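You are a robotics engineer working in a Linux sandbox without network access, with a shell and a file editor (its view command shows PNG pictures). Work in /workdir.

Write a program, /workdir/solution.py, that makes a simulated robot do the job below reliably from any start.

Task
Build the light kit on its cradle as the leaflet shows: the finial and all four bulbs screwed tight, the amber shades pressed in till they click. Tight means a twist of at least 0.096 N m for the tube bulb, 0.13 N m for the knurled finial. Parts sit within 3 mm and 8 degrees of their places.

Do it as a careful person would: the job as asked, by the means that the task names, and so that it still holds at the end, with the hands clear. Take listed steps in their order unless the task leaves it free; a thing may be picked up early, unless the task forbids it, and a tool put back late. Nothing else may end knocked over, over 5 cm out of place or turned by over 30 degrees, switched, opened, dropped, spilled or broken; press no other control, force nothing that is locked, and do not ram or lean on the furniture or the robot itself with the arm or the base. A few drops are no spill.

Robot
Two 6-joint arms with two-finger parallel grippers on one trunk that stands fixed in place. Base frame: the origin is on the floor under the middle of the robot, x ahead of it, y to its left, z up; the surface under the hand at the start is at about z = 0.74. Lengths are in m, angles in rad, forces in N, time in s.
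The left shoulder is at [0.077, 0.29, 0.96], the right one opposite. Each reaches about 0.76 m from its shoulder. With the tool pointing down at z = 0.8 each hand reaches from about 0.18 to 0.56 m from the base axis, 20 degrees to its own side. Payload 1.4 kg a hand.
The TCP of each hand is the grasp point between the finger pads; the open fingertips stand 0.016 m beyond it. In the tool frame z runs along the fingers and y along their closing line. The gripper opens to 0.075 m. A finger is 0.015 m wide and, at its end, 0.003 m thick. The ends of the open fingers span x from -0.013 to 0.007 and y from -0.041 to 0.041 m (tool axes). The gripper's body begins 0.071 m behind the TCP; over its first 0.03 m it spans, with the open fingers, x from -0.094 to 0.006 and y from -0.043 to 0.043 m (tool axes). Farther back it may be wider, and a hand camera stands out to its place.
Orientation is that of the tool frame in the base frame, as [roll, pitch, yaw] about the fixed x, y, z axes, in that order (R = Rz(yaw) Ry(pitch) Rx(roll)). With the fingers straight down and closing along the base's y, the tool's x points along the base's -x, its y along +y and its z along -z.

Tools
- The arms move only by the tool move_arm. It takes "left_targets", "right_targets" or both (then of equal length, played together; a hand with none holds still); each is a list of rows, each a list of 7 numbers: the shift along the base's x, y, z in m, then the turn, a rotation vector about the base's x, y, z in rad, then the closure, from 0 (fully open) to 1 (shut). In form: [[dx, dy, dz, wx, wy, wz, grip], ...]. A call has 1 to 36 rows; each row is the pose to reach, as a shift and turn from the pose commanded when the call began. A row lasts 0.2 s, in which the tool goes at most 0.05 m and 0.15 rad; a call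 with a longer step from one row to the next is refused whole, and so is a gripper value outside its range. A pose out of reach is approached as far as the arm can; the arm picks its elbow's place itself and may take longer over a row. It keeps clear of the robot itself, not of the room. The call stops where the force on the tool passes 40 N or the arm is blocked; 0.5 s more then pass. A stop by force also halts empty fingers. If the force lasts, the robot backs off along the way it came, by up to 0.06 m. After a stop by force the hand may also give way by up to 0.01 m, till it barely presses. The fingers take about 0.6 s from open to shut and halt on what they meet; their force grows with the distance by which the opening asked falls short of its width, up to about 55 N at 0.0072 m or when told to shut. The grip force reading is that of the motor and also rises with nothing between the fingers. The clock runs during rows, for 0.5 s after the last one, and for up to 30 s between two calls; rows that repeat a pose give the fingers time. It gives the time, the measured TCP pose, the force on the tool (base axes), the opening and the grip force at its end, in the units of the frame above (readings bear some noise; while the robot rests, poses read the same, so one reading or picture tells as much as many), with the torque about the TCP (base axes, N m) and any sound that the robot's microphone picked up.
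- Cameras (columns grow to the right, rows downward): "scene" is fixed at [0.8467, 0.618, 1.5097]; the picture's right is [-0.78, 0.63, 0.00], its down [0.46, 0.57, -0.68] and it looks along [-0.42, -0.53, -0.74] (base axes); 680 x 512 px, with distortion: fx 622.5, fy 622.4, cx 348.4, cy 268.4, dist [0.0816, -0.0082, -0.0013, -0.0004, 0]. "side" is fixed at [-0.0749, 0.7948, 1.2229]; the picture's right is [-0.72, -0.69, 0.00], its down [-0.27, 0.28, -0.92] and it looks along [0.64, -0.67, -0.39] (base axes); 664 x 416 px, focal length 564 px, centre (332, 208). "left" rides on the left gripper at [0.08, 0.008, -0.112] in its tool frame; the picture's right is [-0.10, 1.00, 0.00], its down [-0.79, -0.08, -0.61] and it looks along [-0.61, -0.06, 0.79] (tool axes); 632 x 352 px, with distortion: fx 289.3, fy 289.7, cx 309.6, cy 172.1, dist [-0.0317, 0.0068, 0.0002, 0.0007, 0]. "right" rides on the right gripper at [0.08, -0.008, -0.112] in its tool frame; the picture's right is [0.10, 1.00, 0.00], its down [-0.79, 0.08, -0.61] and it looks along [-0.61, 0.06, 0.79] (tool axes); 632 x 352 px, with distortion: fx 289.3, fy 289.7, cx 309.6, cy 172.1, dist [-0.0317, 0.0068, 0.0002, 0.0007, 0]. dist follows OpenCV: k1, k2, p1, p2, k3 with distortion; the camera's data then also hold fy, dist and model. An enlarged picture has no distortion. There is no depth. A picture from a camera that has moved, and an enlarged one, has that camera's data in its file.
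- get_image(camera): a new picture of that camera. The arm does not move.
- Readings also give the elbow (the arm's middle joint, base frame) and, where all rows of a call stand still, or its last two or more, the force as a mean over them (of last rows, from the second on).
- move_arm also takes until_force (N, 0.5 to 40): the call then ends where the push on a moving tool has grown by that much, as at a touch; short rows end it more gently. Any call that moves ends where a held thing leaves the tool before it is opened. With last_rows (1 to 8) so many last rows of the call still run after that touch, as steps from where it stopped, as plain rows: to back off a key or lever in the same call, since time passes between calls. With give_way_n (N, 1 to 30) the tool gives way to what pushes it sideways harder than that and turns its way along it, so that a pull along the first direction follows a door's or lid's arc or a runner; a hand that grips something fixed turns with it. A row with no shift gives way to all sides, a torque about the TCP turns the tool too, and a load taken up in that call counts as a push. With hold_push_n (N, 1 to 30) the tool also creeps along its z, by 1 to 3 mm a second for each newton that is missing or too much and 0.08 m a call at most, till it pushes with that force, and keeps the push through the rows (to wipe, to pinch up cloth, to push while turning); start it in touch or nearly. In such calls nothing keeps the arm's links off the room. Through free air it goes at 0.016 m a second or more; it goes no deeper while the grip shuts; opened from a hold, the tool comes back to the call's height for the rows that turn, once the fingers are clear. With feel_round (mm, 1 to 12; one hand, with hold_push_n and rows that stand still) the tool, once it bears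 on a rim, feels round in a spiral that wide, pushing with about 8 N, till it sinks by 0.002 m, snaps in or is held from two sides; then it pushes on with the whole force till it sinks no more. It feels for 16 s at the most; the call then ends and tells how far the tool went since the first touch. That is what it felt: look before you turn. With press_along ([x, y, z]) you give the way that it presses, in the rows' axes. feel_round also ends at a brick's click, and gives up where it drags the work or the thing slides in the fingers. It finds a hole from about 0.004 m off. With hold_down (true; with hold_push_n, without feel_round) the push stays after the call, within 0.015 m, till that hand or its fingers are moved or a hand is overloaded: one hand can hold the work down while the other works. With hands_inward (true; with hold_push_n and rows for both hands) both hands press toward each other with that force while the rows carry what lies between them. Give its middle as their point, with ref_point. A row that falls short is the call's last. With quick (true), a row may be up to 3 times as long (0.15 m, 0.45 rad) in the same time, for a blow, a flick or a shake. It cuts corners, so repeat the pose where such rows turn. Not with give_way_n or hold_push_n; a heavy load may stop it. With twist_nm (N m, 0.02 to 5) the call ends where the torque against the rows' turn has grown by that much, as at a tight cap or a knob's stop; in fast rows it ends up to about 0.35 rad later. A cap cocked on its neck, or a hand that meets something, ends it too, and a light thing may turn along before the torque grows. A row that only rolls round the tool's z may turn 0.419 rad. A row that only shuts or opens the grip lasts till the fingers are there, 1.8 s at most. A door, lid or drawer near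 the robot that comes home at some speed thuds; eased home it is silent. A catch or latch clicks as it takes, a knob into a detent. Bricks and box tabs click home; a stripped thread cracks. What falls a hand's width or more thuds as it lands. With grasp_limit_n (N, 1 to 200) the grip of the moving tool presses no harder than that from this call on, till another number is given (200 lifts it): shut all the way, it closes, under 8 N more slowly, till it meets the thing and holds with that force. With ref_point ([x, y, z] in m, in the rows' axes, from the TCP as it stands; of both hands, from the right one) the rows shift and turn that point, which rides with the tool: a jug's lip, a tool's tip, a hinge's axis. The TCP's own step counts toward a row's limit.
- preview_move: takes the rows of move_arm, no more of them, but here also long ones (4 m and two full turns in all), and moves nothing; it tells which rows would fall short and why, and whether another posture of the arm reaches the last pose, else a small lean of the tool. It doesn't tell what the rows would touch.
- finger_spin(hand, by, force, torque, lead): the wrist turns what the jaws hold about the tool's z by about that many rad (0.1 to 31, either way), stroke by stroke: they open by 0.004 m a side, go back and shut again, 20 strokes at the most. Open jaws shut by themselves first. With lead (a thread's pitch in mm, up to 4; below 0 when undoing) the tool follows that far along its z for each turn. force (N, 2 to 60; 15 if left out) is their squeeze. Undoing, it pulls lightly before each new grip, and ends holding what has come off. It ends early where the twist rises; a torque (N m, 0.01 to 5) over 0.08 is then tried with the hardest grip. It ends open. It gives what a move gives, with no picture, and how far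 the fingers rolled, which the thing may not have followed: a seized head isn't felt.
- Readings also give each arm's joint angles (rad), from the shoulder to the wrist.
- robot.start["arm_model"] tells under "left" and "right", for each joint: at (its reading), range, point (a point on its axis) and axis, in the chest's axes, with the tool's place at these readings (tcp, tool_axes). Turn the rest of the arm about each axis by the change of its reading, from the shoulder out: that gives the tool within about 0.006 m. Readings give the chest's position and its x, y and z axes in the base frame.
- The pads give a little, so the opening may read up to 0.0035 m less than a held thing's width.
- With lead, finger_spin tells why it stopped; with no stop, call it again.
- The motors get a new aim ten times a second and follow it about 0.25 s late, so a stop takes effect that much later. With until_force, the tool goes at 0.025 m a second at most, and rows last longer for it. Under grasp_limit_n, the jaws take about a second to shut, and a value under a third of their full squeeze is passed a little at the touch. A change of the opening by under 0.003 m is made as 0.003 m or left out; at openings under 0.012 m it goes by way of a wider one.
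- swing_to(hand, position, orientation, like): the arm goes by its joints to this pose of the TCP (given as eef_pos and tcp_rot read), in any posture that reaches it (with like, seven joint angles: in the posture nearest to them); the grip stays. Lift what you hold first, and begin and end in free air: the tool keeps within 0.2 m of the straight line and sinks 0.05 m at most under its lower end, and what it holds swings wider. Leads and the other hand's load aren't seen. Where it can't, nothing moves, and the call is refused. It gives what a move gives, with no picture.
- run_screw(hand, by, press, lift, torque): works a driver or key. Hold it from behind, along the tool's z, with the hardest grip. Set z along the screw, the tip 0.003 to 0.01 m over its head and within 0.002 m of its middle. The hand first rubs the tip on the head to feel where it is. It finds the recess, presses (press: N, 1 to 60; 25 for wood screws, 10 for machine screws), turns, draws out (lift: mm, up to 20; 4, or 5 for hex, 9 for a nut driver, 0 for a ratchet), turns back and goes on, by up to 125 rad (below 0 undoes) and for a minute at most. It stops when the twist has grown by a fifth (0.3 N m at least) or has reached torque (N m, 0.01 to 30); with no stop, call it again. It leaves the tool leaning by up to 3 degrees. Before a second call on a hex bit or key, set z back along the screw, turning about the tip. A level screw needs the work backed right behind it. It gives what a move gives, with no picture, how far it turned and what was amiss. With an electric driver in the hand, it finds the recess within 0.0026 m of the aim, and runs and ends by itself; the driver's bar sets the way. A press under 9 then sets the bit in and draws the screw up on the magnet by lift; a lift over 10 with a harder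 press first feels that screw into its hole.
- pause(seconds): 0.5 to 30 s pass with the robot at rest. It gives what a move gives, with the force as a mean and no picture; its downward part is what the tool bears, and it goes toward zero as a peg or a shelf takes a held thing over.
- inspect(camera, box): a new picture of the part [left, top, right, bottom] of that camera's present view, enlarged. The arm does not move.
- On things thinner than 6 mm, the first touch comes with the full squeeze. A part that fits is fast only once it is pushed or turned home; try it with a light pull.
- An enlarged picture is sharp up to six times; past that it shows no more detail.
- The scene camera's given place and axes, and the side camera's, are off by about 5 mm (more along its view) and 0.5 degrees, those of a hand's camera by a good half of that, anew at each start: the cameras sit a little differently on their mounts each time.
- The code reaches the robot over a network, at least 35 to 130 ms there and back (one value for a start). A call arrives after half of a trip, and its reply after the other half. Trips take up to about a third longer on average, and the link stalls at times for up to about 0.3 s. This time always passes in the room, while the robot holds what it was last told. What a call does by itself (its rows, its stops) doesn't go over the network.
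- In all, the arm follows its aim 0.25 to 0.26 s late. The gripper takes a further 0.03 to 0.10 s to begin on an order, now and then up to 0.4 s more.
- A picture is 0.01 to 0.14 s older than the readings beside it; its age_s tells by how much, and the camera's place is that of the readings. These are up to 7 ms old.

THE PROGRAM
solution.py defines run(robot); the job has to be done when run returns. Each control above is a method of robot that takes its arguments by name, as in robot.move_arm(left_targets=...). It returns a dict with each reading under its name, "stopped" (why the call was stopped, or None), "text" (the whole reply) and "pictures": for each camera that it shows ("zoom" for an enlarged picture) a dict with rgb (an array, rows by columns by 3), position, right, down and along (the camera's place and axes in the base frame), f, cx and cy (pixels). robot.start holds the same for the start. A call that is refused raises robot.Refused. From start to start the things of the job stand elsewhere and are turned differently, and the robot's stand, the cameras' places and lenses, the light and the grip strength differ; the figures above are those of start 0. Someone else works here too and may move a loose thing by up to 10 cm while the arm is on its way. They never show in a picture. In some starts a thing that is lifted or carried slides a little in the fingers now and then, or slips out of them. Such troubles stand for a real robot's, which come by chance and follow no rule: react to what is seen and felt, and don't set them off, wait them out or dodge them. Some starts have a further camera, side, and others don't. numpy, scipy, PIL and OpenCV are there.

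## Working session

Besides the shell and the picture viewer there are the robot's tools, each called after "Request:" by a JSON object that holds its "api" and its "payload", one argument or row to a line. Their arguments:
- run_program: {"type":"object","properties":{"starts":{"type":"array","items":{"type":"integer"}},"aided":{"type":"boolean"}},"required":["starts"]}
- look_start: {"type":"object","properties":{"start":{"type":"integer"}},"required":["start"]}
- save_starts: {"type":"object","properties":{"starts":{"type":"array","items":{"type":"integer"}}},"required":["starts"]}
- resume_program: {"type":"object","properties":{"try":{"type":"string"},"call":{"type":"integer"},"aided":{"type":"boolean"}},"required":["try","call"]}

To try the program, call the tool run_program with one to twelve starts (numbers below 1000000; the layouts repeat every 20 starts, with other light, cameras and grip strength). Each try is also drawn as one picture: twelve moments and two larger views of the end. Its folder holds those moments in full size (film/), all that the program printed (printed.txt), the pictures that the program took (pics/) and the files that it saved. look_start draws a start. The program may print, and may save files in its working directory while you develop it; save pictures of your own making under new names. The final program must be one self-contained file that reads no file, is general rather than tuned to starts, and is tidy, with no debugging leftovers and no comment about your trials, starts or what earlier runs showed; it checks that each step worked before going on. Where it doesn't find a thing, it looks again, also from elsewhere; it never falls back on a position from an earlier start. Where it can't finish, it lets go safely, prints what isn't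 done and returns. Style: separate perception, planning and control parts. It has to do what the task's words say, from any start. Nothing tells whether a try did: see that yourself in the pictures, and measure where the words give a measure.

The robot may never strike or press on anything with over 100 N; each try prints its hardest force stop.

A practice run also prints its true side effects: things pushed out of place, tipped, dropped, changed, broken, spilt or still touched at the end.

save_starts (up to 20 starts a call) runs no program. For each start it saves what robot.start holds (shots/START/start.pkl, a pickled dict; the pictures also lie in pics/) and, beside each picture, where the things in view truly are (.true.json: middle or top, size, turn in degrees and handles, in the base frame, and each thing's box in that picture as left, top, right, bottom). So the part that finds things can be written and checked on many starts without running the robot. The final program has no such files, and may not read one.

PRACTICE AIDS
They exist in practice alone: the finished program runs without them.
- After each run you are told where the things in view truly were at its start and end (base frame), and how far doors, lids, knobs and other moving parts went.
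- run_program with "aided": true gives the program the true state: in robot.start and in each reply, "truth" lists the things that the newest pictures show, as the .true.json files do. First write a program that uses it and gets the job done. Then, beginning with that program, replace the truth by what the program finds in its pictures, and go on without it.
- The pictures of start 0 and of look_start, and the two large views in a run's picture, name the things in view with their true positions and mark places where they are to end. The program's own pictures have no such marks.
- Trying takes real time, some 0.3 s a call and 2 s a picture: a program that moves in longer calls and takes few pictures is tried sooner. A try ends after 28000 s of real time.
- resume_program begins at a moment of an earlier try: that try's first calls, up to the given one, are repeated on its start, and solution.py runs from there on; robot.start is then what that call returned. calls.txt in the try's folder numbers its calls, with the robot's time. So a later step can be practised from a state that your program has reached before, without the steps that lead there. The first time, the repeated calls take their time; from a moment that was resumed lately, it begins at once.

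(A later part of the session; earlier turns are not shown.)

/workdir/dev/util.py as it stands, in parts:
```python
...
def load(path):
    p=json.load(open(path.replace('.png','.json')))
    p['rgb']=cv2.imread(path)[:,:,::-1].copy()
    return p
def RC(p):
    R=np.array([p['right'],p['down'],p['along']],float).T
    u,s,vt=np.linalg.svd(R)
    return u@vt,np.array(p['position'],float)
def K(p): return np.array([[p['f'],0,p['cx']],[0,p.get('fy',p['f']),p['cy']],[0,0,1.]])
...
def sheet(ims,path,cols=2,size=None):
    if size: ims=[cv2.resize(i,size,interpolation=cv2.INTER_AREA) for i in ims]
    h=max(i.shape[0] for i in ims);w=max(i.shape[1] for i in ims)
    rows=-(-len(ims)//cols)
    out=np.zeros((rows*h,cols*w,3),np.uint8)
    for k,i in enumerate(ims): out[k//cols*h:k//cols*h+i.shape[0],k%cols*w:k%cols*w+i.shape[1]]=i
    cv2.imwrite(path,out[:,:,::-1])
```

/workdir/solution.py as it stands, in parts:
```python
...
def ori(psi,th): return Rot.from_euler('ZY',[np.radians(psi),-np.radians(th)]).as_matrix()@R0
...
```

Request:
{"api": "run_program", "payload": {
  "starts": [0,1,4]
}}

```text
start 0: the program ran to its end; ended at 111 s after 118 calls; force stops 0; side effects: none; picture: runs/005_start0/film.png
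truly, at the start (base frame, m): shade cup middle [0.593, -0.02, 0.755], turned -90.0 degrees; socket sleeve middle [0.413, 0.47, 0.766], turned -90.0 degrees; shade cup middle [0.593, -0.11, 0.755], turned -90.0 degrees; socket sleeve middle [0.413, 0.412, 0.766], turned -90.0 degrees; shade cup middle [0.503, -0.02, 0.755], turned -90.0 degrees; socket sleeve middle [0.413, 0.354, 0.766], turned -90.0 degrees; shade cup middle [0.503, -0.11, 0.755], turned -90.0 degrees; socket sleeve middle [0.413, 0.296, 0.766], turned -90.0 degrees; center cap middle [0.383, 0.16, 0.756], turned -90.0 degrees; finial neck middle [0.383, 0.228, 0.76], turned -90.0 degrees; tube bulb middle [0.413, 0.035, 0.79], turned 90.0 degrees; amber shade middle [0.593, 0.43, 0.799], turned 90.0 degrees; tube bulb middle [0.413, -0.028, 0.79], turned 90.0 degrees; amber shade middle [0.593, 0.335, 0.799], turned 90.0 degrees; tube bulb middle [0.413, -0.091, 0.79], turned 90.0 degrees; amber shade middle [0.498, 0.43, 0.799], turned 90.0 degrees
truly, at the end (base frame, m): shade cup middle [0.593, -0.02, 0.755], turned -90.0 degrees; socket sleeve middle [0.413, 0.47, 0.766], turned -90.0 degrees; shade cup middle [0.593, -0.11, 0.755], turned -90.0 degrees; socket sleeve middle [0.413, 0.412, 0.766], turned -90.0 degrees; shade cup middle [0.503, -0.02, 0.755], turned -90.0 degrees; socket sleeve middle [0.413, 0.354, 0.766], turned -90.0 degrees; shade cup middle [0.503, -0.11, 0.755], turned -90.0 degrees; socket sleeve middle [0.413, 0.296, 0.766], turned -90.0 degrees; center cap middle [0.383, 0.16, 0.756], turned -90.0 degrees; finial neck middle [0.383, 0.228, 0.76], turned -90.0 degrees; tube bulb middle [0.413, 0.035, 0.79], turned 90.0 degrees; amber shade middle [0.593, 0.43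, 0.799], turned 90.0 degrees; tube bulb middle [0.413, -0.028, 0.79], turned 90.0 degrees; amber shade middle [0.593, 0.335, 0.799], turned 90.0 degrees; tube bulb middle [0.413, -0.091, 0.79], turned 90.0 degrees; amber shade middle [0.498, 0.43, 0.799], turned 90.0 degrees

start 1: the program ran to its end; ended at 110 s after 118 calls; force stops 0; side effects: none; picture: runs/005_start1/film.png
truly, at the start (base frame, m): shade cup middle [0.593, -0.02, 0.755], turned -90.0 degrees; socket sleeve middle [0.413, 0.47, 0.766], turned -90.0 degrees; shade cup middle [0.593, -0.11, 0.755], turned -90.0 degrees; socket sleeve middle [0.413, 0.412, 0.766], turned -90.0 degrees; shade cup middle [0.503, -0.02, 0.755], turned -90.0 degrees; socket sleeve middle [0.413, 0.354, 0.766], turned -90.0 degrees; shade cup middle [0.503, -0.11, 0.755], turned -90.0 degrees; socket sleeve middle [0.413, 0.296, 0.766], turned -90.0 degrees; center cap middle [0.383, 0.16, 0.756], turned -90.0 degrees; finial neck middle [0.383, 0.228, 0.76], turned -90.0 degrees; tube bulb middle [0.413, 0.035, 0.79], turned 90.0 degrees; amber shade middle [0.593, 0.43, 0.799], turned 90.0 degrees; tube bulb middle [0.413, -0.028, 0.79], turned 90.0 degrees; amber shade middle [0.593, 0.335, 0.799], turned 90.0 degrees; tube bulb middle [0.413, -0.091, 0.79], turned 90.0 degrees; amber shade middle [0.498, 0.43, 0.799], turned 90.0 degrees
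truly, at the end (base frame, m): shade cup middle [0.593, -0.02, 0.755], turned -90.0 degrees; socket sleeve middle [0.413, 0.47, 0.766], turned -90.0 degrees; shade cup middle [0.593, -0.11, 0.755], turned -90.0 degrees; socket sleeve middle [0.413, 0.412, 0.766], turned -90.0 degrees; shade cup middle [0.503, -0.02, 0.755], turned -90.0 degrees; socket sleeve middle [0.413, 0.354, 0.766], turned -90.0 degrees; shade cup middle [0.503, -0.11, 0.755], turned -90.0 degrees; socket sleeve middle [0.413, 0.296, 0.766], turned -90.0 degrees; center cap middle [0.383, 0.16, 0.756], turned -90.0 degrees; finial neck middle [0.383, 0.228, 0.76], turned -90.0 degrees; tube bulb middle [0.413, 0.035, 0.79], turned 90.0 degrees; amber shade middle [0.593, 0.43, 0.799], turned 90.0 degrees; tube bulb middle [0.413, -0.028, 0.79], turned 90.0 degrees; amber shade middle [0.593, 0.335, 0.799], turned 90.0 degrees; tube bulb middle [0.413, -0.091, 0.79], turned 90.0 degrees; amber shade middle [0.498, 0.43, 0.799], turned 90.0 degrees

start 4: the program ran to its end; ended at 108 s after 118 calls; force stops 0; side effects: none; picture: runs/005_start4/film.png
truly, at the start (base frame, m): shade cup middle [0.593, -0.02, 0.755], turned -90.0 degrees; socket sleeve middle [0.413, 0.47, 0.766], turned -90.0 degrees; shade cup middle [0.593, -0.11, 0.755], turned -90.0 degrees; socket sleeve middle [0.413, 0.412, 0.766], turned -90.0 degrees; shade cup middle [0.503, -0.02, 0.755], turned -90.0 degrees; socket sleeve middle [0.413, 0.354, 0.766], turned -90.0 degrees; shade cup middle [0.503, -0.11, 0.755], turned -90.0 degrees; socket sleeve middle [0.413, 0.296, 0.766], turned -90.0 degrees; center cap middle [0.383, 0.16, 0.756], turned -90.0 degrees; finial neck middle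 [0.383, 0.228, 0.76], turned -90.0 degrees; tube bulb middle [0.413, 0.035, 0.79], turned 90.0 degrees; amber shade middle [0.593, 0.43, 0.799], turned 90.0 degrees; tube bulb middle [0.413, -0.028, 0.79], turned 90.0 degrees; amber shade middle [0.593, 0.335, 0.799], turned 90.0 degrees; tube bulb middle [0.413, -0.091, 0.79], turned 90.0 degrees; amber shade middle [0.498, 0.43, 0.799], turned 90.0 degrees
truly, at the end (base frame, m): shade cup middle [0.593, -0.02, 0.755], turned -90.0 degrees; socket sleeve middle [0.413, 0.47, 0.766], turned -90.0 degrees; shade cup middle [0.593, -0.11, 0.755], turned -90.0 degrees; socket sleeve middle [0.413, 0.412, 0.766], turned -90.0 degrees; shade cup middle [0.503, -0.02, 0.755], turned -90.0 degrees; socket sleeve middle [0.413, 0.354, 0.766], turned -90.0 degrees; shade cup middle [0.503, -0.11, 0.755], turned -90.0 degrees; socket sleeve middle [0.413, 0.296, 0.766], turned -90.0 degrees; center cap middle [0.383, 0.16, 0.756], turned -90.0 degrees; finial neck middle [0.383, 0.228, 0.76], turned -90.0 degrees; tube bulb middle [0.413, 0.035, 0.79], turned 90.0 degrees; amber shade middle [0.593, 0.43, 0.799], turned 90.0 degrees; tube bulb middle [0.413, -0.028, 0.79], turned 90.0 degrees; amber shade middle [0.593, 0.335, 0.799], turned 90.0 degrees; tube bulb middle [0.413, -0.091, 0.79], turned 90.0 degrees; amber shade middle [0.498, 0.43, 0.799], turned 90.0 degrees
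```

```bash
cd /workdir; python3 -c "
import sys; sys.path.insert(0,'dev')
from util import *
L=pickle.load(open('runs/005_start0/log.pkl','rb'))
sheet([l['pic']['rgb'] for l in L if l['tag']=='full'][:20:2]+[l['pic']['rgb'] for l in L if l['tag']=='full'][20:24:3],'tmp/a.png',3)
L4=pickle.load(open('runs/005_start4/log.pkl','rb'))
sheet([l['pic']['rgb'] for l in L if l['tag']=='finger'][:4]+[l['pic']['rgb'] for l in L if l['tag']=='fingerfull'][:4:3]+[l['pic']['rgb'] for l in L+L4 if l['tag']=='hand'][1:],'tmp/b.png',3)
"
```

```text
(no output)
```

View /workdir/tmp/a.png

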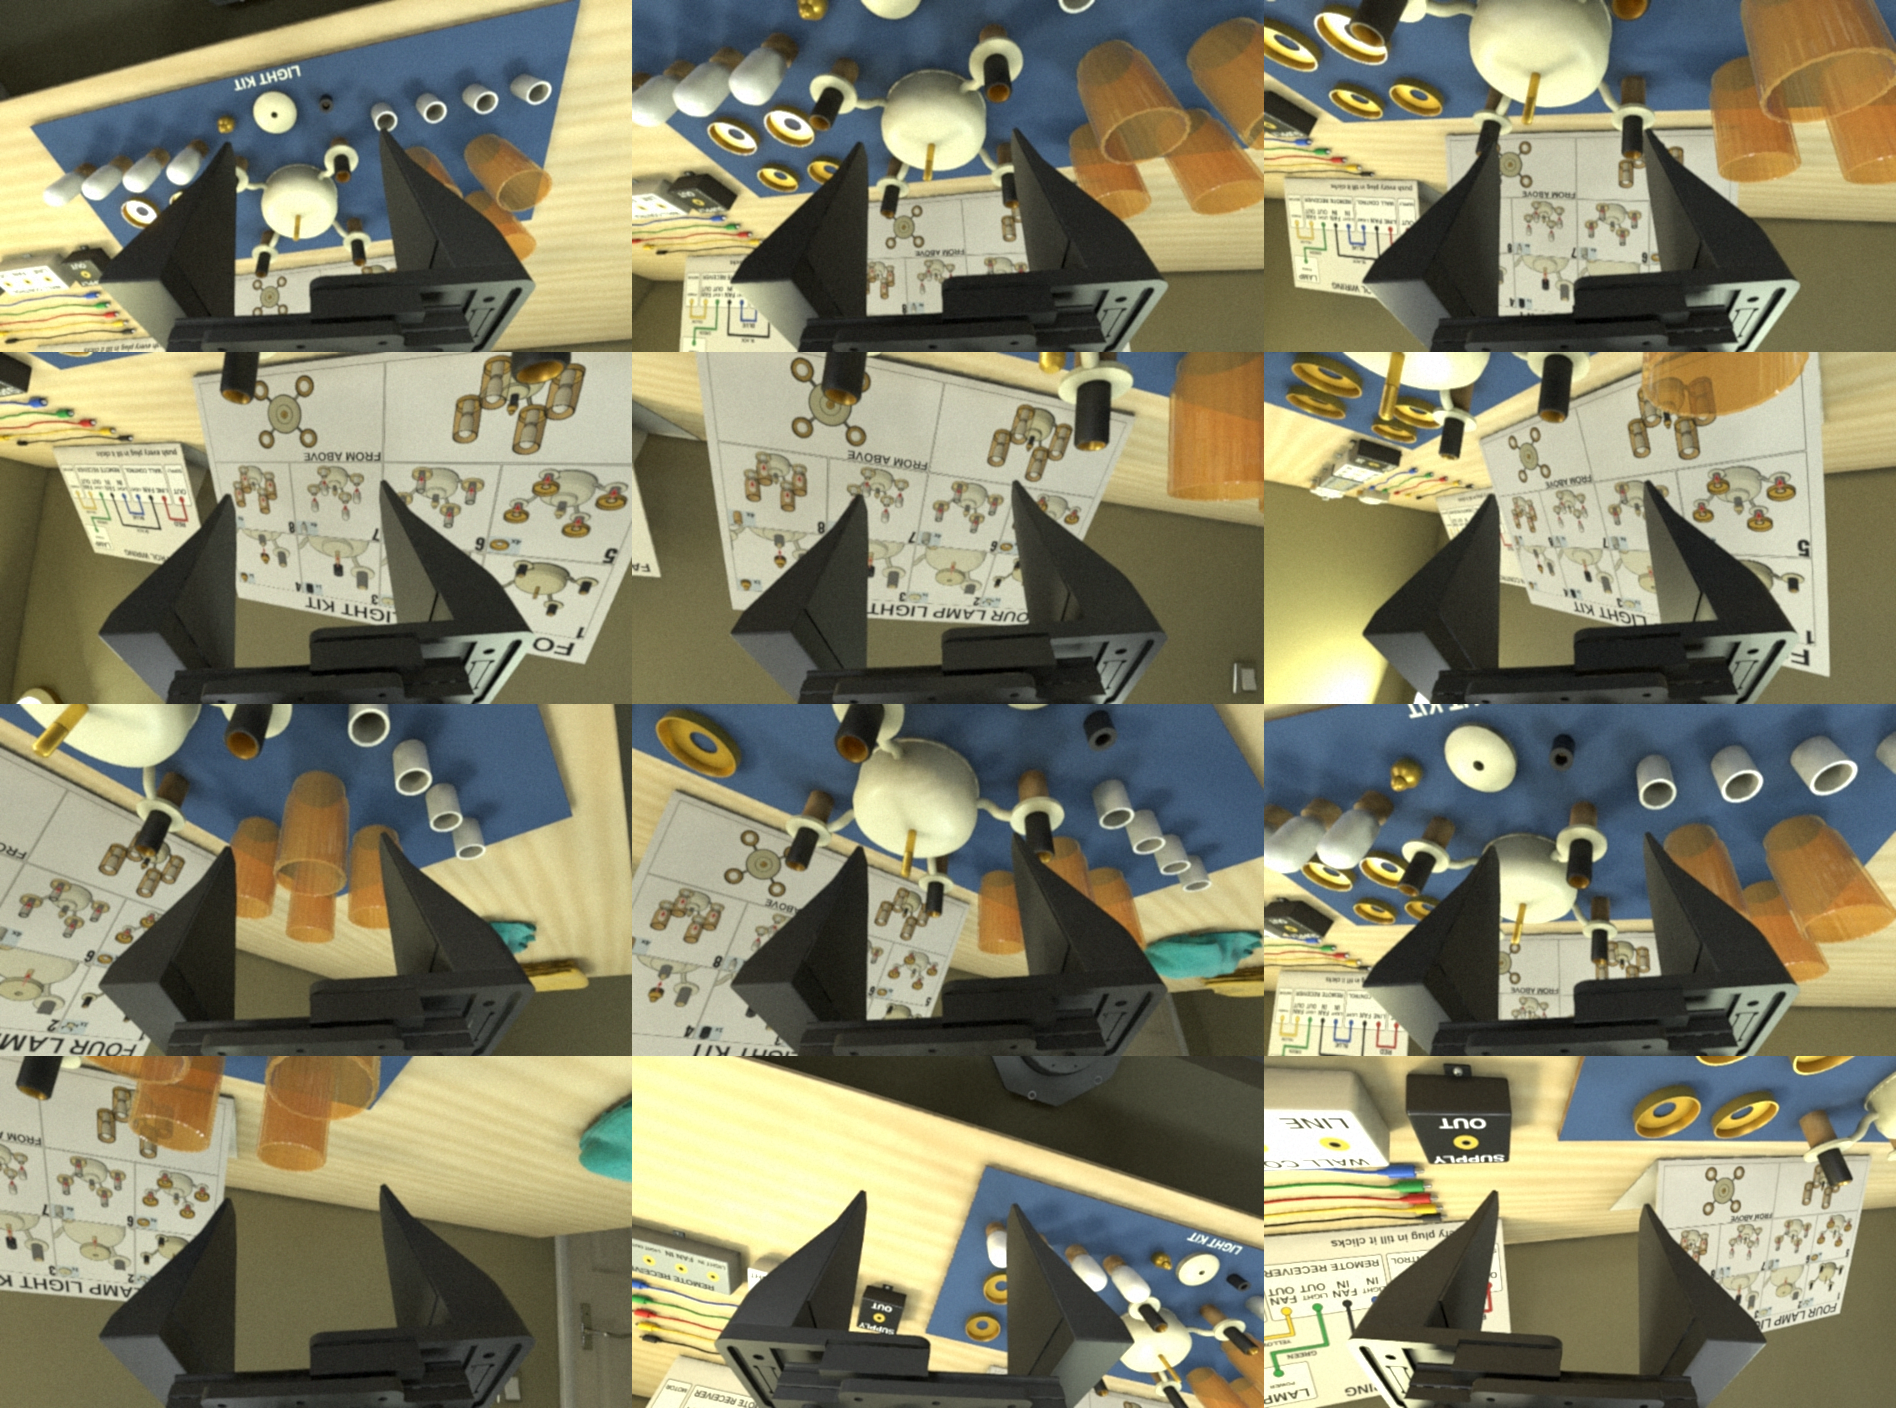

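View /workdir/tmp/b.png

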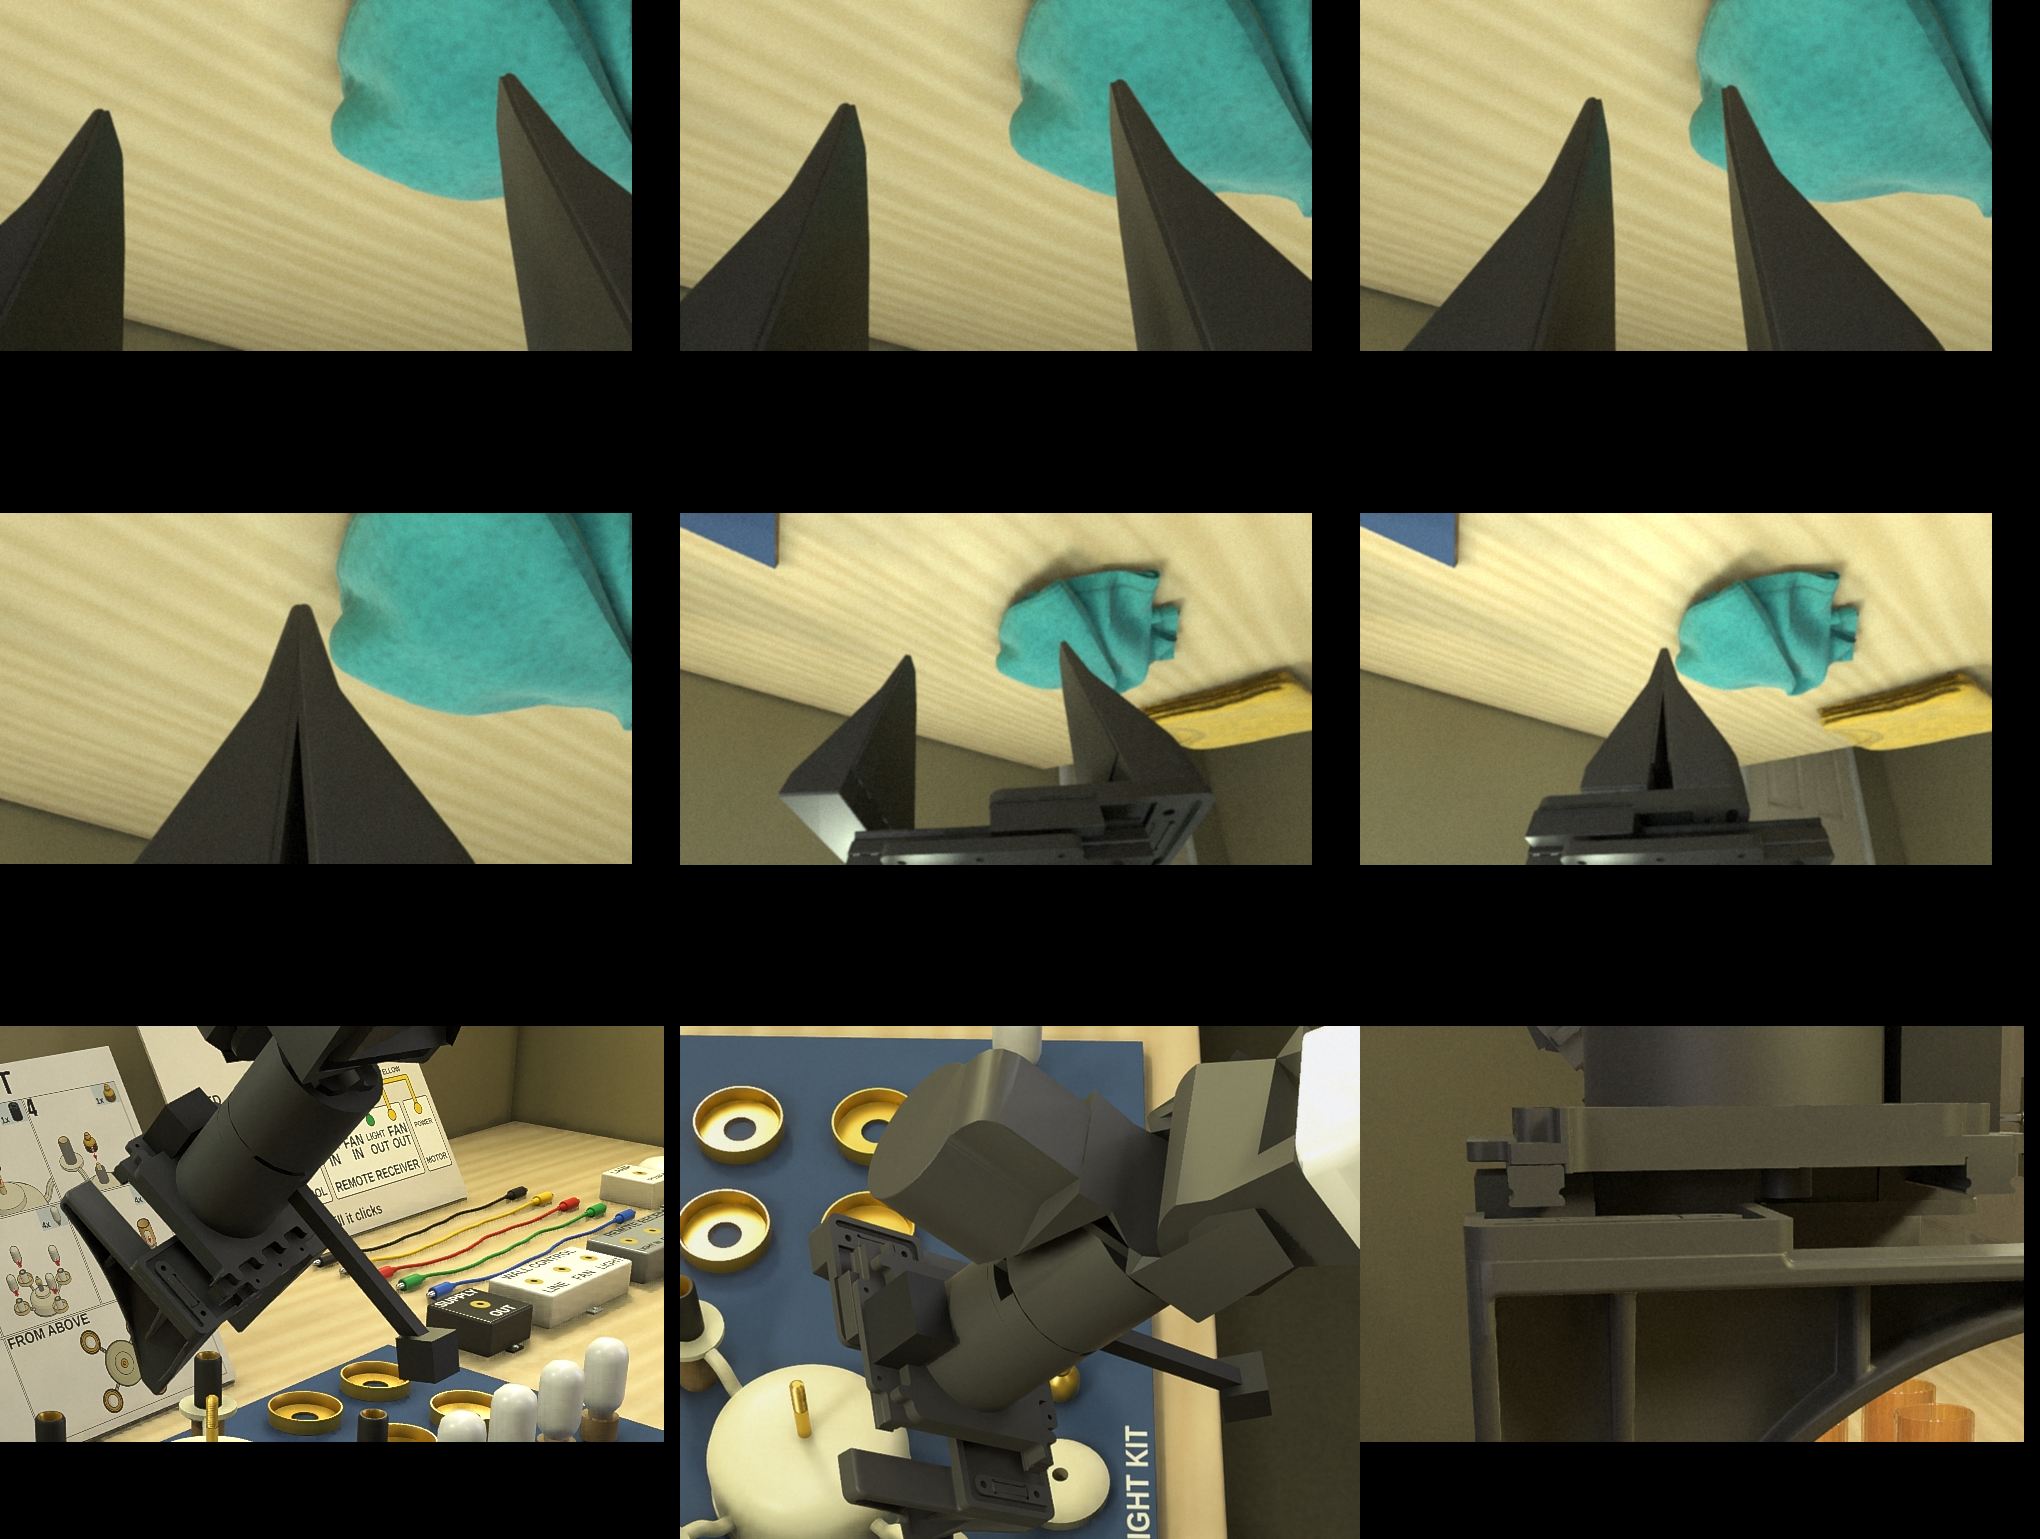

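```bash
cd /workdir
cat > dev/s1_base.py <<'EOF'
"""Builds the four-lamp light kit on its cradle.

Order of the leaflet: centre cap, neck, finial, shade cups, sleeves, bulbs, shades.

The file has these parts: geometry, models of the things, perception, planning,
control, and the job itself. Lengths are in m and angles in rad, unless a name
or a docstring says mm or degrees. A pose is a 4 x 4 matrix.
"""
import itertools
from dataclasses import dataclass

import cv2
import numpy as np
from scipy.spatial.transform import Rotation

# ============================================================================
# Geometry
# ============================================================================

MM = 0.001
DEG = np.pi / 180
UP = np.array([0.0, 0.0, 1.0])


def norm(v):
    return np.linalg.norm(v, axis=-1)


def unit(v):
    return v / np.maximum(norm(v), 1e-12)[..., None]


def turn(rotvec):
    return Rotation.from_rotvec(rotvec).as_matrix()


def rotvec(R):
    return Rotation.from_matrix(R).as_rotvec()


def pose(R=np.eye(3), p=(0, 0, 0)):
    T = np.eye(4)
    T[:3, :3], T[:3, 3] = R, p
    return T


def inv(T):
    return pose(T[:3, :3].T, -T[:3, :3].T @ T[:3, 3])


def carry(T, points):
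    return np.asarray(points) @ T[:3, :3].T + T[:3, 3]


def shifted(T, by):
    return pose(T[:3, :3], T[:3, 3] + by)


def moved(T, twist):
    """T shifted by twist[:3] and turned about its own origin by twist[3:]."""
    return pose(turn(twist[3:]) @ T[:3, :3], T[:3, 3] + twist[:3])


def gap(A, B):
    """The twist that takes pose A to pose B."""
    return np.r_[B[:3, 3] - A[:3, 3], rotvec(B[:3, :3] @ A[:3, :3].T)]


def turned_about(T, point, by):
    R = turn(by)
    return pose(R @ T[:3, :3], point + R @ (T[:3, 3] - point))


def between(a, b):
    """The shortest rotation vector that takes direction a to direction b."""
    axis = np.cross(a, b)
    return unit(axis) * np.arctan2(norm(axis), a @ b)


def cross_matrix(v):
    return np.array([[0, -v[2], v[1]], [v[2], 0, -v[0]], [-v[1], v[0], 0]])


def nearest_rotation(M):
    u, _, vt = np.linalg.svd(M)
    return u @ vt


def hand_axes(yaw, lean):
    """Tool axes with a level closing line; the fingers lean from straight down toward yaw."""
    return turn(UP * yaw) @ turn([0, -lean, 0]) @ np.diag([-1.0, 1.0, -1.0])

EOF
cat > dev/s2_models.py <<'EOF'

# ============================================================================
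# Models of the things
# ============================================================================

COLOURS = {name: np.array(rgb, float) for name, rgb in dict(
    cream=(235, 230, 185), white=(240, 240, 228), black=(50, 50, 45), brass=(225, 175, 65),
    wood=(165, 115, 60), amber=(200, 125, 40), board=(62, 86, 115), table=(235, 208, 145),
    hole=(70, 65, 45), grey=(170, 165, 145)).items()}


class Shape:
    """A solid of revolution about z.

    Each row is (radius, height, colour) in mm; the rows go from below up the
    outside, and a row's colour holds until the next row.
    """

    def __init__(self, *rows, clear=False):
        self.clear = clear
        self.paint = np.array([COLOURS[row[2]] for row in rows[:-1]])
        self.set_profile(np.array([row[:2] for row in rows], float) * MM)

    def set_profile(self, profile):
        self.r, self.z = profile.T
        step = np.diff(profile, axis=0)
        self.normal = unit(step[:, ::-1] * (1, -1))
        self.rise = np.where(np.abs(step[:, 1]) < 1e-5, 1e-5, step[:, 1])
        self.slope = step[:, 0] / self.rise
        self.radius, self.height = self.r.max(), self.z.max()
        before, after = np.roll(self.normal, 1, axis=0), self.normal
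        self.crease = ((before * after).sum(1) < np.cos(36 * DEG)) | \
                      (np.roll(self.paint, 1, axis=0) != self.paint).any(1)

    def contour(self, eye, spacing):
        """Points and tangents of the outline and the creases, as seen from the point eye."""
        far, bearing = np.hypot(*eye[:2]), np.arctan2(eye[1], eye[0])
        out = []
        for i, (nr, nz) in enumerate(self.normal):
            r, z = self.r[i], self.z[i]
            if r > MM:
                count = max(10, int(2 * np.pi * r / spacing))
                a = np.arange(count) * 2 * np.pi / count
                seen = [n[0] * (far * np.cos(a) - r) + n[1] * (eye[2] - z) > 0 for n in self.normal[[i - 1, i]]]
                a = a[seen[0] | seen[1] if self.crease[i] else seen[0] ^ seen[1]] + bearing
                c, s = np.cos(a), np.sin(a)
                out.append(np.c_[r * c, r * s, z + 0 * a, -s, c, 0 * a, i + 0 * a])
            grazing = (r - nz * (eye[2] - z) / nr) / far if nr > 0.05 else 2
            if abs(grazing) < 1:
                dr, dz = self.r[i + 1] - r, self.z[i + 1] - z
                count = max(1, round(np.hypot(dr, dz) / spacing))
                f = (np.arange(count) + 0.5) / count
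                for a in bearing + np.arccos(grazing) * np.array([-1, 1]):
                    way = np.array([dr * np.cos(a), dr * np.sin(a), dz])
                    points = (r * np.cos(a), r * np.sin(a), z) + f[:, None] * way
                    out.append(np.c_[points, np.tile(unit(way), (count, 1)), i + f])
        out = np.vstack(out)
        self.last = out[:, 6]  # DEV
        return out[:, :3], out[:, 3:6]

    def crossings(self, eye, rays):
        """Distance at which each ray enters through each band of the profile (inf: it doesn't)."""
        r_eye = self.r[:-1] + self.slope * (eye[2] - self.z[:-1])
        widen = rays[:, 2:] * self.slope
        a = (rays[:, :2] ** 2).sum(1)[:, None] - widen ** 2
        b = (rays[:, :2] @ eye[:2])[:, None] - r_eye * widen
        disc = b * b - a * (eye[:2] @ eye[:2] - r_eye ** 2)
        t = (-b - np.sign(self.rise) * np.sqrt(np.abs(disc))) / a
        share = (eye[2] + t * rays[:, 2:] - self.z[:-1]) / self.rise
        return np.where((disc > 0) & (share >= 0) & (share <= 1) & (t > 0), t, np.inf)


def arc(r, z, radius_r, radius_z, first, last, count, colour):
    """Rows of a Shape along part of an ellipse (mm, degrees)."""
    return [(r + radius_r * np.cos(a), z + radius_z * np.sin(a), colour)
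            for a in np.linspace(first, last, count) * DEG]


SHAPES = dict(
    cap=Shape((4.4, 0, "cream"), (28, 0, "grey"), (28, 6, "cream"), (22, 10.5, "cream"), (12, 13.3, "cream"),
              (4.4, 14, "hole"), (4.4, 0, None)),
    neck=Shape((4.4, 0, "black"), (9, 0, "black"), (9, 22, "black"), (4.4, 22, "black"), (4.4, 0, None)),
    finial=Shape((0, 0, "brass"), (10.5, 0, "brass"), (10.5, 12, "brass"), (8.5, 16.5, "brass"), (4, 20, "brass"),
                 (5.8, 24, "brass"), (4, 29, "brass"), (0, 31, None)),
    cup=Shape((10.8, 0, "brass"), (29, 0, "brass"), (29, 13, "brass"), (27.4, 13, "brass"), (27.4, 2, "brass"),
              (10.8, 2, "brass"), (10.8, 0, None)),
    sleeve=Shape((10.8, 0, "white"), (13, 0, "white"), (13, 34, "white"), (10.8, 34, "grey"), (10.8, 0, None)),
    bulb=Shape((0, 0, "grey"), (6, 0, "grey"), (6, 18, "white"), (9, 20, "white"), (14, 27, "white"), (16, 33, "white"),
               *arc(0, 62, 16, 14, 0, 90, 6, "white")),
    shade=Shape((24.5, 0, "amber"), (26.8, 0, "amber"), (26.8, 13, "amber"), (29.3, 18, "amber"), (29.3, 100, "amber"),
                (27, 100, "amber"), (27, 18, "amber"), (24.5, 13, "amber"), (24.5, 0, None), clear=True),
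    holder=Shape((7, 0, "wood"), (13, 0, "wood"), (13, 18, "wood"), (7, 18, "wood"), (7, 0, None)),
    body=Shape((0, 0, "cream"), (56, 0, "cream"), (56, 3, "cream"), (55, 3.5, "cream"), (55, 32, "cream"), (53, 39, "cream"), (48, 44, "cream"), (40, 47, "cream"),
               (25, 48.5, "cream"), (0, 49, None)),
    stud=Shape((0, 49, "brass"), (3.7, 49, "brass"), (3.7, 91, "brass"), (2.2, 93, "brass"), (0, 93, None)),
    socket=Shape((0, 0, "wood"), (12, 0, "wood"), (12, 37, "cream"), (21, 37, "grey"), (21, 41, "cream"), (9.8, 41, "black"),
                 (9.8, 75, "black"), (8.5, 77, "black"), (7.3, 77, "brass"), (7.3, 64, "brass"), (0, 64, None)),
)

ARM_LENGTH = 0.105
BOARD = np.array([[-0.18, -0.36], [0.12, -0.36], [0.12, 0.36], [-0.18, 0.36]])

EOF
cat > dev/s3_vision.py <<'EOF'

# ============================================================================
# Perception: pictures and outlines
# ============================================================================


class View:
    """One picture with its lens; `pose` is that of the camera (x right, y down, z along)."""

    def __init__(self, picture):
        self.rgb = np.asarray(picture["rgb"], np.float32)
        self.smooth = cv2.GaussianBlur(self.rgb, (0, 0), 0.8)
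        self.size = np.array(self.rgb.shape[1::-1])
        self.f = np.array([picture["f"], picture.get("fy") or picture["f"]])
        self.centre = np.array([picture["cx"], picture["cy"]]) - PIXEL_ORIGIN
        dist = picture.get("dist")
        self.dist = np.zeros(5) if dist is None else np.asarray(dist, float)
        axes = np.array([picture["right"], picture["down"], picture["along"]], float).T
        self.pose = pose(nearest_rotation(axes), picture["position"])

    @property
    def eye(self):
        return self.pose[:3, 3]

    def local(self, points):
        return (points - self.eye) @ self.pose[:3, :3]

    def project(self, points):
        """Pixels of points; what lies behind or far beside the camera falls far outside."""
        p = self.local(np.asarray(points))
        x, y = np.clip(p[..., 0] / np.maximum(p[..., 2], 1e-6), -2, 2), np.clip(p[..., 1] / np.maximum(p[..., 2], 1e-6), -2, 2)
        k1, k2, p1, p2, k3 = self.dist
        r2 = x * x + y * y
        scale = 1 + r2 * (k1 + r2 * (k2 + r2 * k3))
        return np.stack([x * scale + 2 * p1 * x * y + p2 * (r2 + 2 * x * x),
                         y * scale + 2 * p2 * x * y + p1 * (r2 + 2 * y * y)], -1) * self.f + self.centre

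    def rays(self, pixels):
        flat = ((np.asarray(pixels, float) - self.centre) / self.f).reshape(-1, 1, 2)
        if self.dist.any():
            flat = cv2.undistortPoints(flat, np.eye(3), self.dist)
        return unit(np.c_[flat[:, 0], np.ones(len(flat))]) @ self.pose[:3, :3].T

    def inside(self, pixels, margin=3):
        return ((pixels > margin) & (pixels < self.size - 1 - margin)).all(-1)

    def colours(self, pixels):
        """Interpolated colours at an array of pixels (rows x columns x 2)."""
        return cv2.remap(self.smooth, pixels.astype(np.float32), None, cv2.INTER_LINEAR,
                         borderMode=cv2.BORDER_REPLICATE)

    def pull(self, points, normals):
        """How many pixels each point goes along its picture normal per metre along the base's axes."""
        base = self.project(points)
        return np.stack([((self.project(points + 1e-5 * axis) - base) * normals).sum(1) / 1e-5
                         for axis in np.eye(3)], 1)


PIXEL_ORIGIN = 0.5


class Solid:
    """A shape at a pose."""

    def __init__(self, kind, at):
        self.kind, self.shape, self.pose = kind, SHAPES[kind], at

    @property
    def foot(self):
        return self.pose[:3, 3]

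    @property
    def axis(self):
        return self.pose[:3, 2]

    @property
    def middle(self):
        return self.foot + self.axis * self.shape.height / 2

    @property
    def bound(self):
        return np.hypot(self.shape.radius, self.shape.height / 2)

    def contour(self, view, spacing):
        """Outline points and tangents, about `spacing` pixels apart."""
        step = spacing * norm(self.middle - view.eye) / view.f[0]
        points, tangents = self.shape.contour(carry(inv(self.pose), view.eye), step)
        return carry(self.pose, points), tangents @ self.pose[:3, :3].T

    def trace(self, eye, rays):
        """Where rays enter the solid: their indices, distances (per band) and the colours met first."""
        to_middle = self.middle - eye
        near = np.flatnonzero(to_middle @ to_middle - np.maximum(rays @ to_middle, 0) ** 2 < self.bound ** 2)
        start, ways = carry(inv(self.pose), eye), rays[near] @ self.pose[:3, :3]
        t = self.shape.crossings(start, ways)
        hit = np.isfinite(t).any(1)
        near, ways, t = near[hit], ways[hit], t[hit]
        band = t.argmin(1)
        outward = unit((start + ways * t.min(1)[:, None]) * (1, 1, 0))
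        normal = self.shape.normal[band]
        facing_up = normal[:, 0] * (outward @ self.pose[2, :3]) + normal[:, 1] * self.pose[2, 2]
        return near, t, self.shape.paint[band] * (0.62 + 0.38 * facing_up)[:, None]


class Board:
    """The blue board that carries the cradle; its pose is that of the kit."""

    def __init__(self, at):
        self.kind, self.pose = "board", at

    def contour(self, view, spacing):
        points, tangents = [], []
        for a, b in zip(BOARD, np.roll(BOARD, -1, axis=0)):
            share = np.linspace(0.02, 0.98, int(norm(b - a) / 0.012))[:, None]
            points.append(np.c_[a + share * (b - a), 0 * share])
            tangents.append(np.tile(np.r_[unit(b - a), 0], (len(share), 1)))
        return carry(self.pose, np.vstack(points)), np.vstack(tangents) @ self.pose[:3, :3].T

    def covers(self, points, margin=0.0):
        local = carry(inv(self.pose), points)[..., :2]
        return ((local > BOARD.min(0) - margin) & (local < BOARD.max(0) + margin)).all(-1)


def paint_rays(eye, rays, solids, board):
    """Distance to the first opaque solid, the colour to expect and whether that colour is known."""
    t = (board.pose[2, 3] - eye[2]) / np.minimum(rays[:, 2], -1e-6)
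    ground = eye + rays * t[:, None]
    colour = np.where(board.covers(ground)[:, None], COLOURS["board"], COLOURS["table"])
    known, depth = board.covers(ground, 0.02), np.full(len(rays), np.inf)
    for solid in sorted(solids, key=lambda s: s.shape.clear):
        index, t, paint = solid.trace(eye, rays)
        if solid.shape.clear:
            kept = 0.5 ** (t < depth[index, None]).sum(1)[:, None]
            colour[index] = colour[index] * kept + (paint + COLOURS["amber"]) / 2 * (1 - kept)
        else:
            front = t.min(1, initial=np.inf) < depth[index]
            index = index[front]
            depth[index], colour[index], known[index] = t[front].min(1, initial=np.inf), paint[front], True
    return depth, colour, known


@dataclass
class Outline:
    """Visible edge points of some bodies in one view."""
    owner: np.ndarray       # index of the body
    points: np.ndarray
    pixels: np.ndarray
    normals: np.ndarray     # in the picture
    step: np.ndarray        # expected change of colour along the normal
    known: np.ndarray       # whether that change can be foreseen

    def __getitem__(self, keep):
        return Outline(*(value[keep] for value in vars(self).values()))

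    def __len__(self):
        return len(self.owner)


def predict_outline(view, bodies, solids, board, hidden=None, spacing=6.0):
    """The edges of `bodies` that neither `solids` nor the function `hidden` cover up."""
    owner, points, tangents = [np.zeros(0, int)], [np.zeros((0, 3))], [np.zeros((0, 3))]
    tags = [np.zeros(0)]  # DEV
    for index, body in enumerate(bodies):
        if isinstance(body, Solid):
            reach = 1.5 * body.bound * view.f[0] / max(view.local(body.middle)[2], 0.01)
            if not view.inside(view.project(body.middle), -reach):
                continue
        p, t = body.contour(view, spacing)
        owner.append(np.full(len(p), index))
        points.append(p)
        tangents.append(t)
        tags.append(body.shape.last if isinstance(body, Solid) else np.zeros(len(p)))  # DEV
    owner, points, tangents = np.concatenate(owner), np.vstack(points), np.vstack(tangents)
    pixels = view.project(points)
    along = (view.project(points + 1e-4 * tangents) - pixels) * norm(points - view.eye)[:, None] / (1e-4 * view.f[0])
    keep = view.inside(pixels) & (norm(along) > 0.15)
    if hidden is not None:
        keep[keep] = ~hidden(view, points[keep])
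    owner, points, pixels, normals = owner[keep], points[keep], pixels[keep], unit(along[keep])[:, ::-1] * (1, -1)
    if not len(owner):
        return Outline(owner, points, pixels, normals, points, owner > 0)
    rays = view.rays(np.vstack([pixels, pixels - 1.5 * normals, pixels + 1.5 * normals]))
    depth, colour, known = (x.reshape(3, len(owner), *x.shape[1:]) for x in paint_rays(view.eye, rays, solids, board))
    outline = Outline(owner, points, pixels, normals, colour[2] - colour[1], known[1] & known[2])
    good = (depth[0] > norm(points - view.eye) - 2 * MM) & (norm(outline.step) > 35)
    predict_outline.tags = np.concatenate(tags)[keep][good]  # DEV
    return outline[good]


def edge_strength(view, outline, reach):
    """How like the expected edge the picture is at whole-pixel offsets -reach..reach along the normals."""
    offsets = np.arange(-reach - 1, reach + 2)
    line = outline.pixels[:, None] + offsets[:, None] * outline.normals[:, None]
    side = 1.5 * (outline.normals[:, ::-1] * (-1, 1))[:, None]
    colours = (view.colours(line - side) + view.colours(line) + view.colours(line + side)) / 3
    change = (colours[:, 2:] - colours[:, :-2]) / 2
    signed = (change * unit(outline.step)[:, None]).sum(2)
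    return np.where(outline.known[:, None], signed - 0.5 * np.sqrt(np.maximum(norm(change) ** 2 - signed ** 2, 0)),
                    0.7 * norm(change))


def find_edges(view, outline, reach):
    """Offset along the normal to the best edge within reach, and a weight from 0 (none) to 1."""
    strength = edge_strength(view, outline, reach + 1)
    before, here, after = strength[:, :-2], strength[:, 1:-1], strength[:, 2:]
    offsets = np.arange(-reach, reach + 1)
    merit = np.where((here >= before) & (here > after), np.sqrt(np.maximum(here, 0)), 0) * np.exp(-(offsets / reach) ** 2)
    best = np.arange(len(outline)), merit.argmax(1)
    a, b, c = before[best], here[best], after[best]
    offset = offsets[best[1]] + np.clip(0.5 * (a - c) / np.minimum(a - 2 * b + c, -1e-6), -0.5, 0.5)
    return offset, np.clip((b - 2.5) / 6, 0, 1) * (merit[best] > 0)


def best_shift(view, outline, reach):
    """The shift in the picture, up to reach pixels, that lays the outline best on edges."""
    gx, gy = (cv2.Sobel(view.smooth, cv2.CV_32F, *d, scale=1 / 8) for d in ((1, 0), (0, 1)))
    stride = max(1, reach // 25)
    pad = ((reach, reach), (reach, reach), (0, 0))
    gx, gy = (np.pad(cv2.blur(g, (stride + 1, stride + 1)) * (stride + 1) ** 0.5, pad) for g in (gx, gy))
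    total = 0
    for k in np.linspace(0, len(outline) - 1, min(len(outline), 500)).astype(int):
        u, v = np.round(outline.pixels[k]).astype(int)
        window = np.s_[v:v + 2 * reach + 1:stride, u:u + 2 * reach + 1:stride]
        change = gx[window] * outline.normals[k, 0] + gy[window] * outline.normals[k, 1]
        total = total + np.clip(change @ unit(outline.step[k]) if outline.known[k] else 0.5 * norm(change), -6, 12)
    return np.array(np.unravel_index(total.argmax(), total.shape))[::-1] * stride - reach

EOF
cat > dev/build.py <<'EOF'
import glob,sys,re,os
os.chdir(os.path.dirname(os.path.abspath(__file__)))
def build(extra=None,final=False,out='../solution.py'):
    src=''.join(open(f).read() for f in sorted(glob.glob('s[0-9]_*.py')))
    if final: src=''.join(l for l in src.splitlines(True) if not l.rstrip().endswith('# DEV'))
    for e in extra or []: src+='\n\n'+open(e).read()
    open(out,'w').write(src.rstrip()+'\n')
if __name__=='__main__':
    a=sys.argv[1:]
    build(out='lib.py')
    if a==['final']: build(final=True)
    elif a: build([x for x in a if x!='dev'])
EOF
cat > dev/geo.py <<'EOF'
# geometry calibration from the fixed cameras' enlarged pictures
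import sys; sys.path.insert(0,'/workdir/dev')
from util import load,sheet,glob,pickle
from lib import *
np.set_printoptions(precision=2,suppress=True,linewidth=170)
Z=0.749
def world(c=(0.518,0.16),yaw=0,L=ARM_LENGTH):
    S=[]
    add=lambda k,x,y,z=Z: S.append(Solid(k,pose(p=(x,y,z))))
    add('body',*c); add('stud',*c)
    for k in range(4):
        a=np.pi/4+k*np.pi/2+yaw; add('socket',c[0]+L*np.cos(a),c[1]+L*np.sin(a))
    add('cap',.383,.16); add('neck',.383,.228); add('finial',.383,.103)
    for x in (.503,.593):
        for y in (-.11,-.02): add('cup',x,y)
    for y in (.296,.354,.412,.47): add('sleeve',.413,y)
    for y in (.035,-.028,-.091,-.154): add('bulb',.413,y,Z+.003); add('holder',.413,y)
    for x in (.498,.593):
        for y in (.335,.43): add('shade',x,y)
    return S,Board(pose(p=(*c,Z)))
def draw(v,o,scale=1,off=None,w=None):
    im=cv2.resize(v.rgb.astype(np.uint8),None,fx=scale,fy=scale,interpolation=cv2.INTER_CUBIC)
    for k,p in enumerate(o.pixels):
        q=(p+0.5)*scale-0.5
        col=(255,0,0) if w is None or w[k]>0.3 else (255,0,255)
        cv2.circle(im,tuple(np.round(q*16).astype(int)),14,col,-1,cv2.LINE_AA,4)
    return im
if __name__=='__main__':
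    S,B=world()
    ims=[]
    for s,k in [(13,17),(13,24),(13,25),(3,4),(3,11),(3,15)]:
        v=View(load(f'/workdir/runs/004_start{s}/pics/{k:03d}_zoom.png'))
        o=predict_outline(v,S+[B],S,B)
        sh=best_shift(v,o,75); v.centre+=sh; print(sh,len(o))
        ims.append(draw(v,predict_outline(v,S+[B],S,B)))
    sheet(ims,'/workdir/tmp/a.png',3)
EOF
python3 dev/build.py; time python3 dev/geo.py
```

```text
[ 6 -6] 1686
[-12 -24] 992
[ 6 -6] 1252
[57 27] 590
[42 18] 730
[39 12] 842
real	0m1.102s
user	0m1.101s
sys	0m0.097s
```

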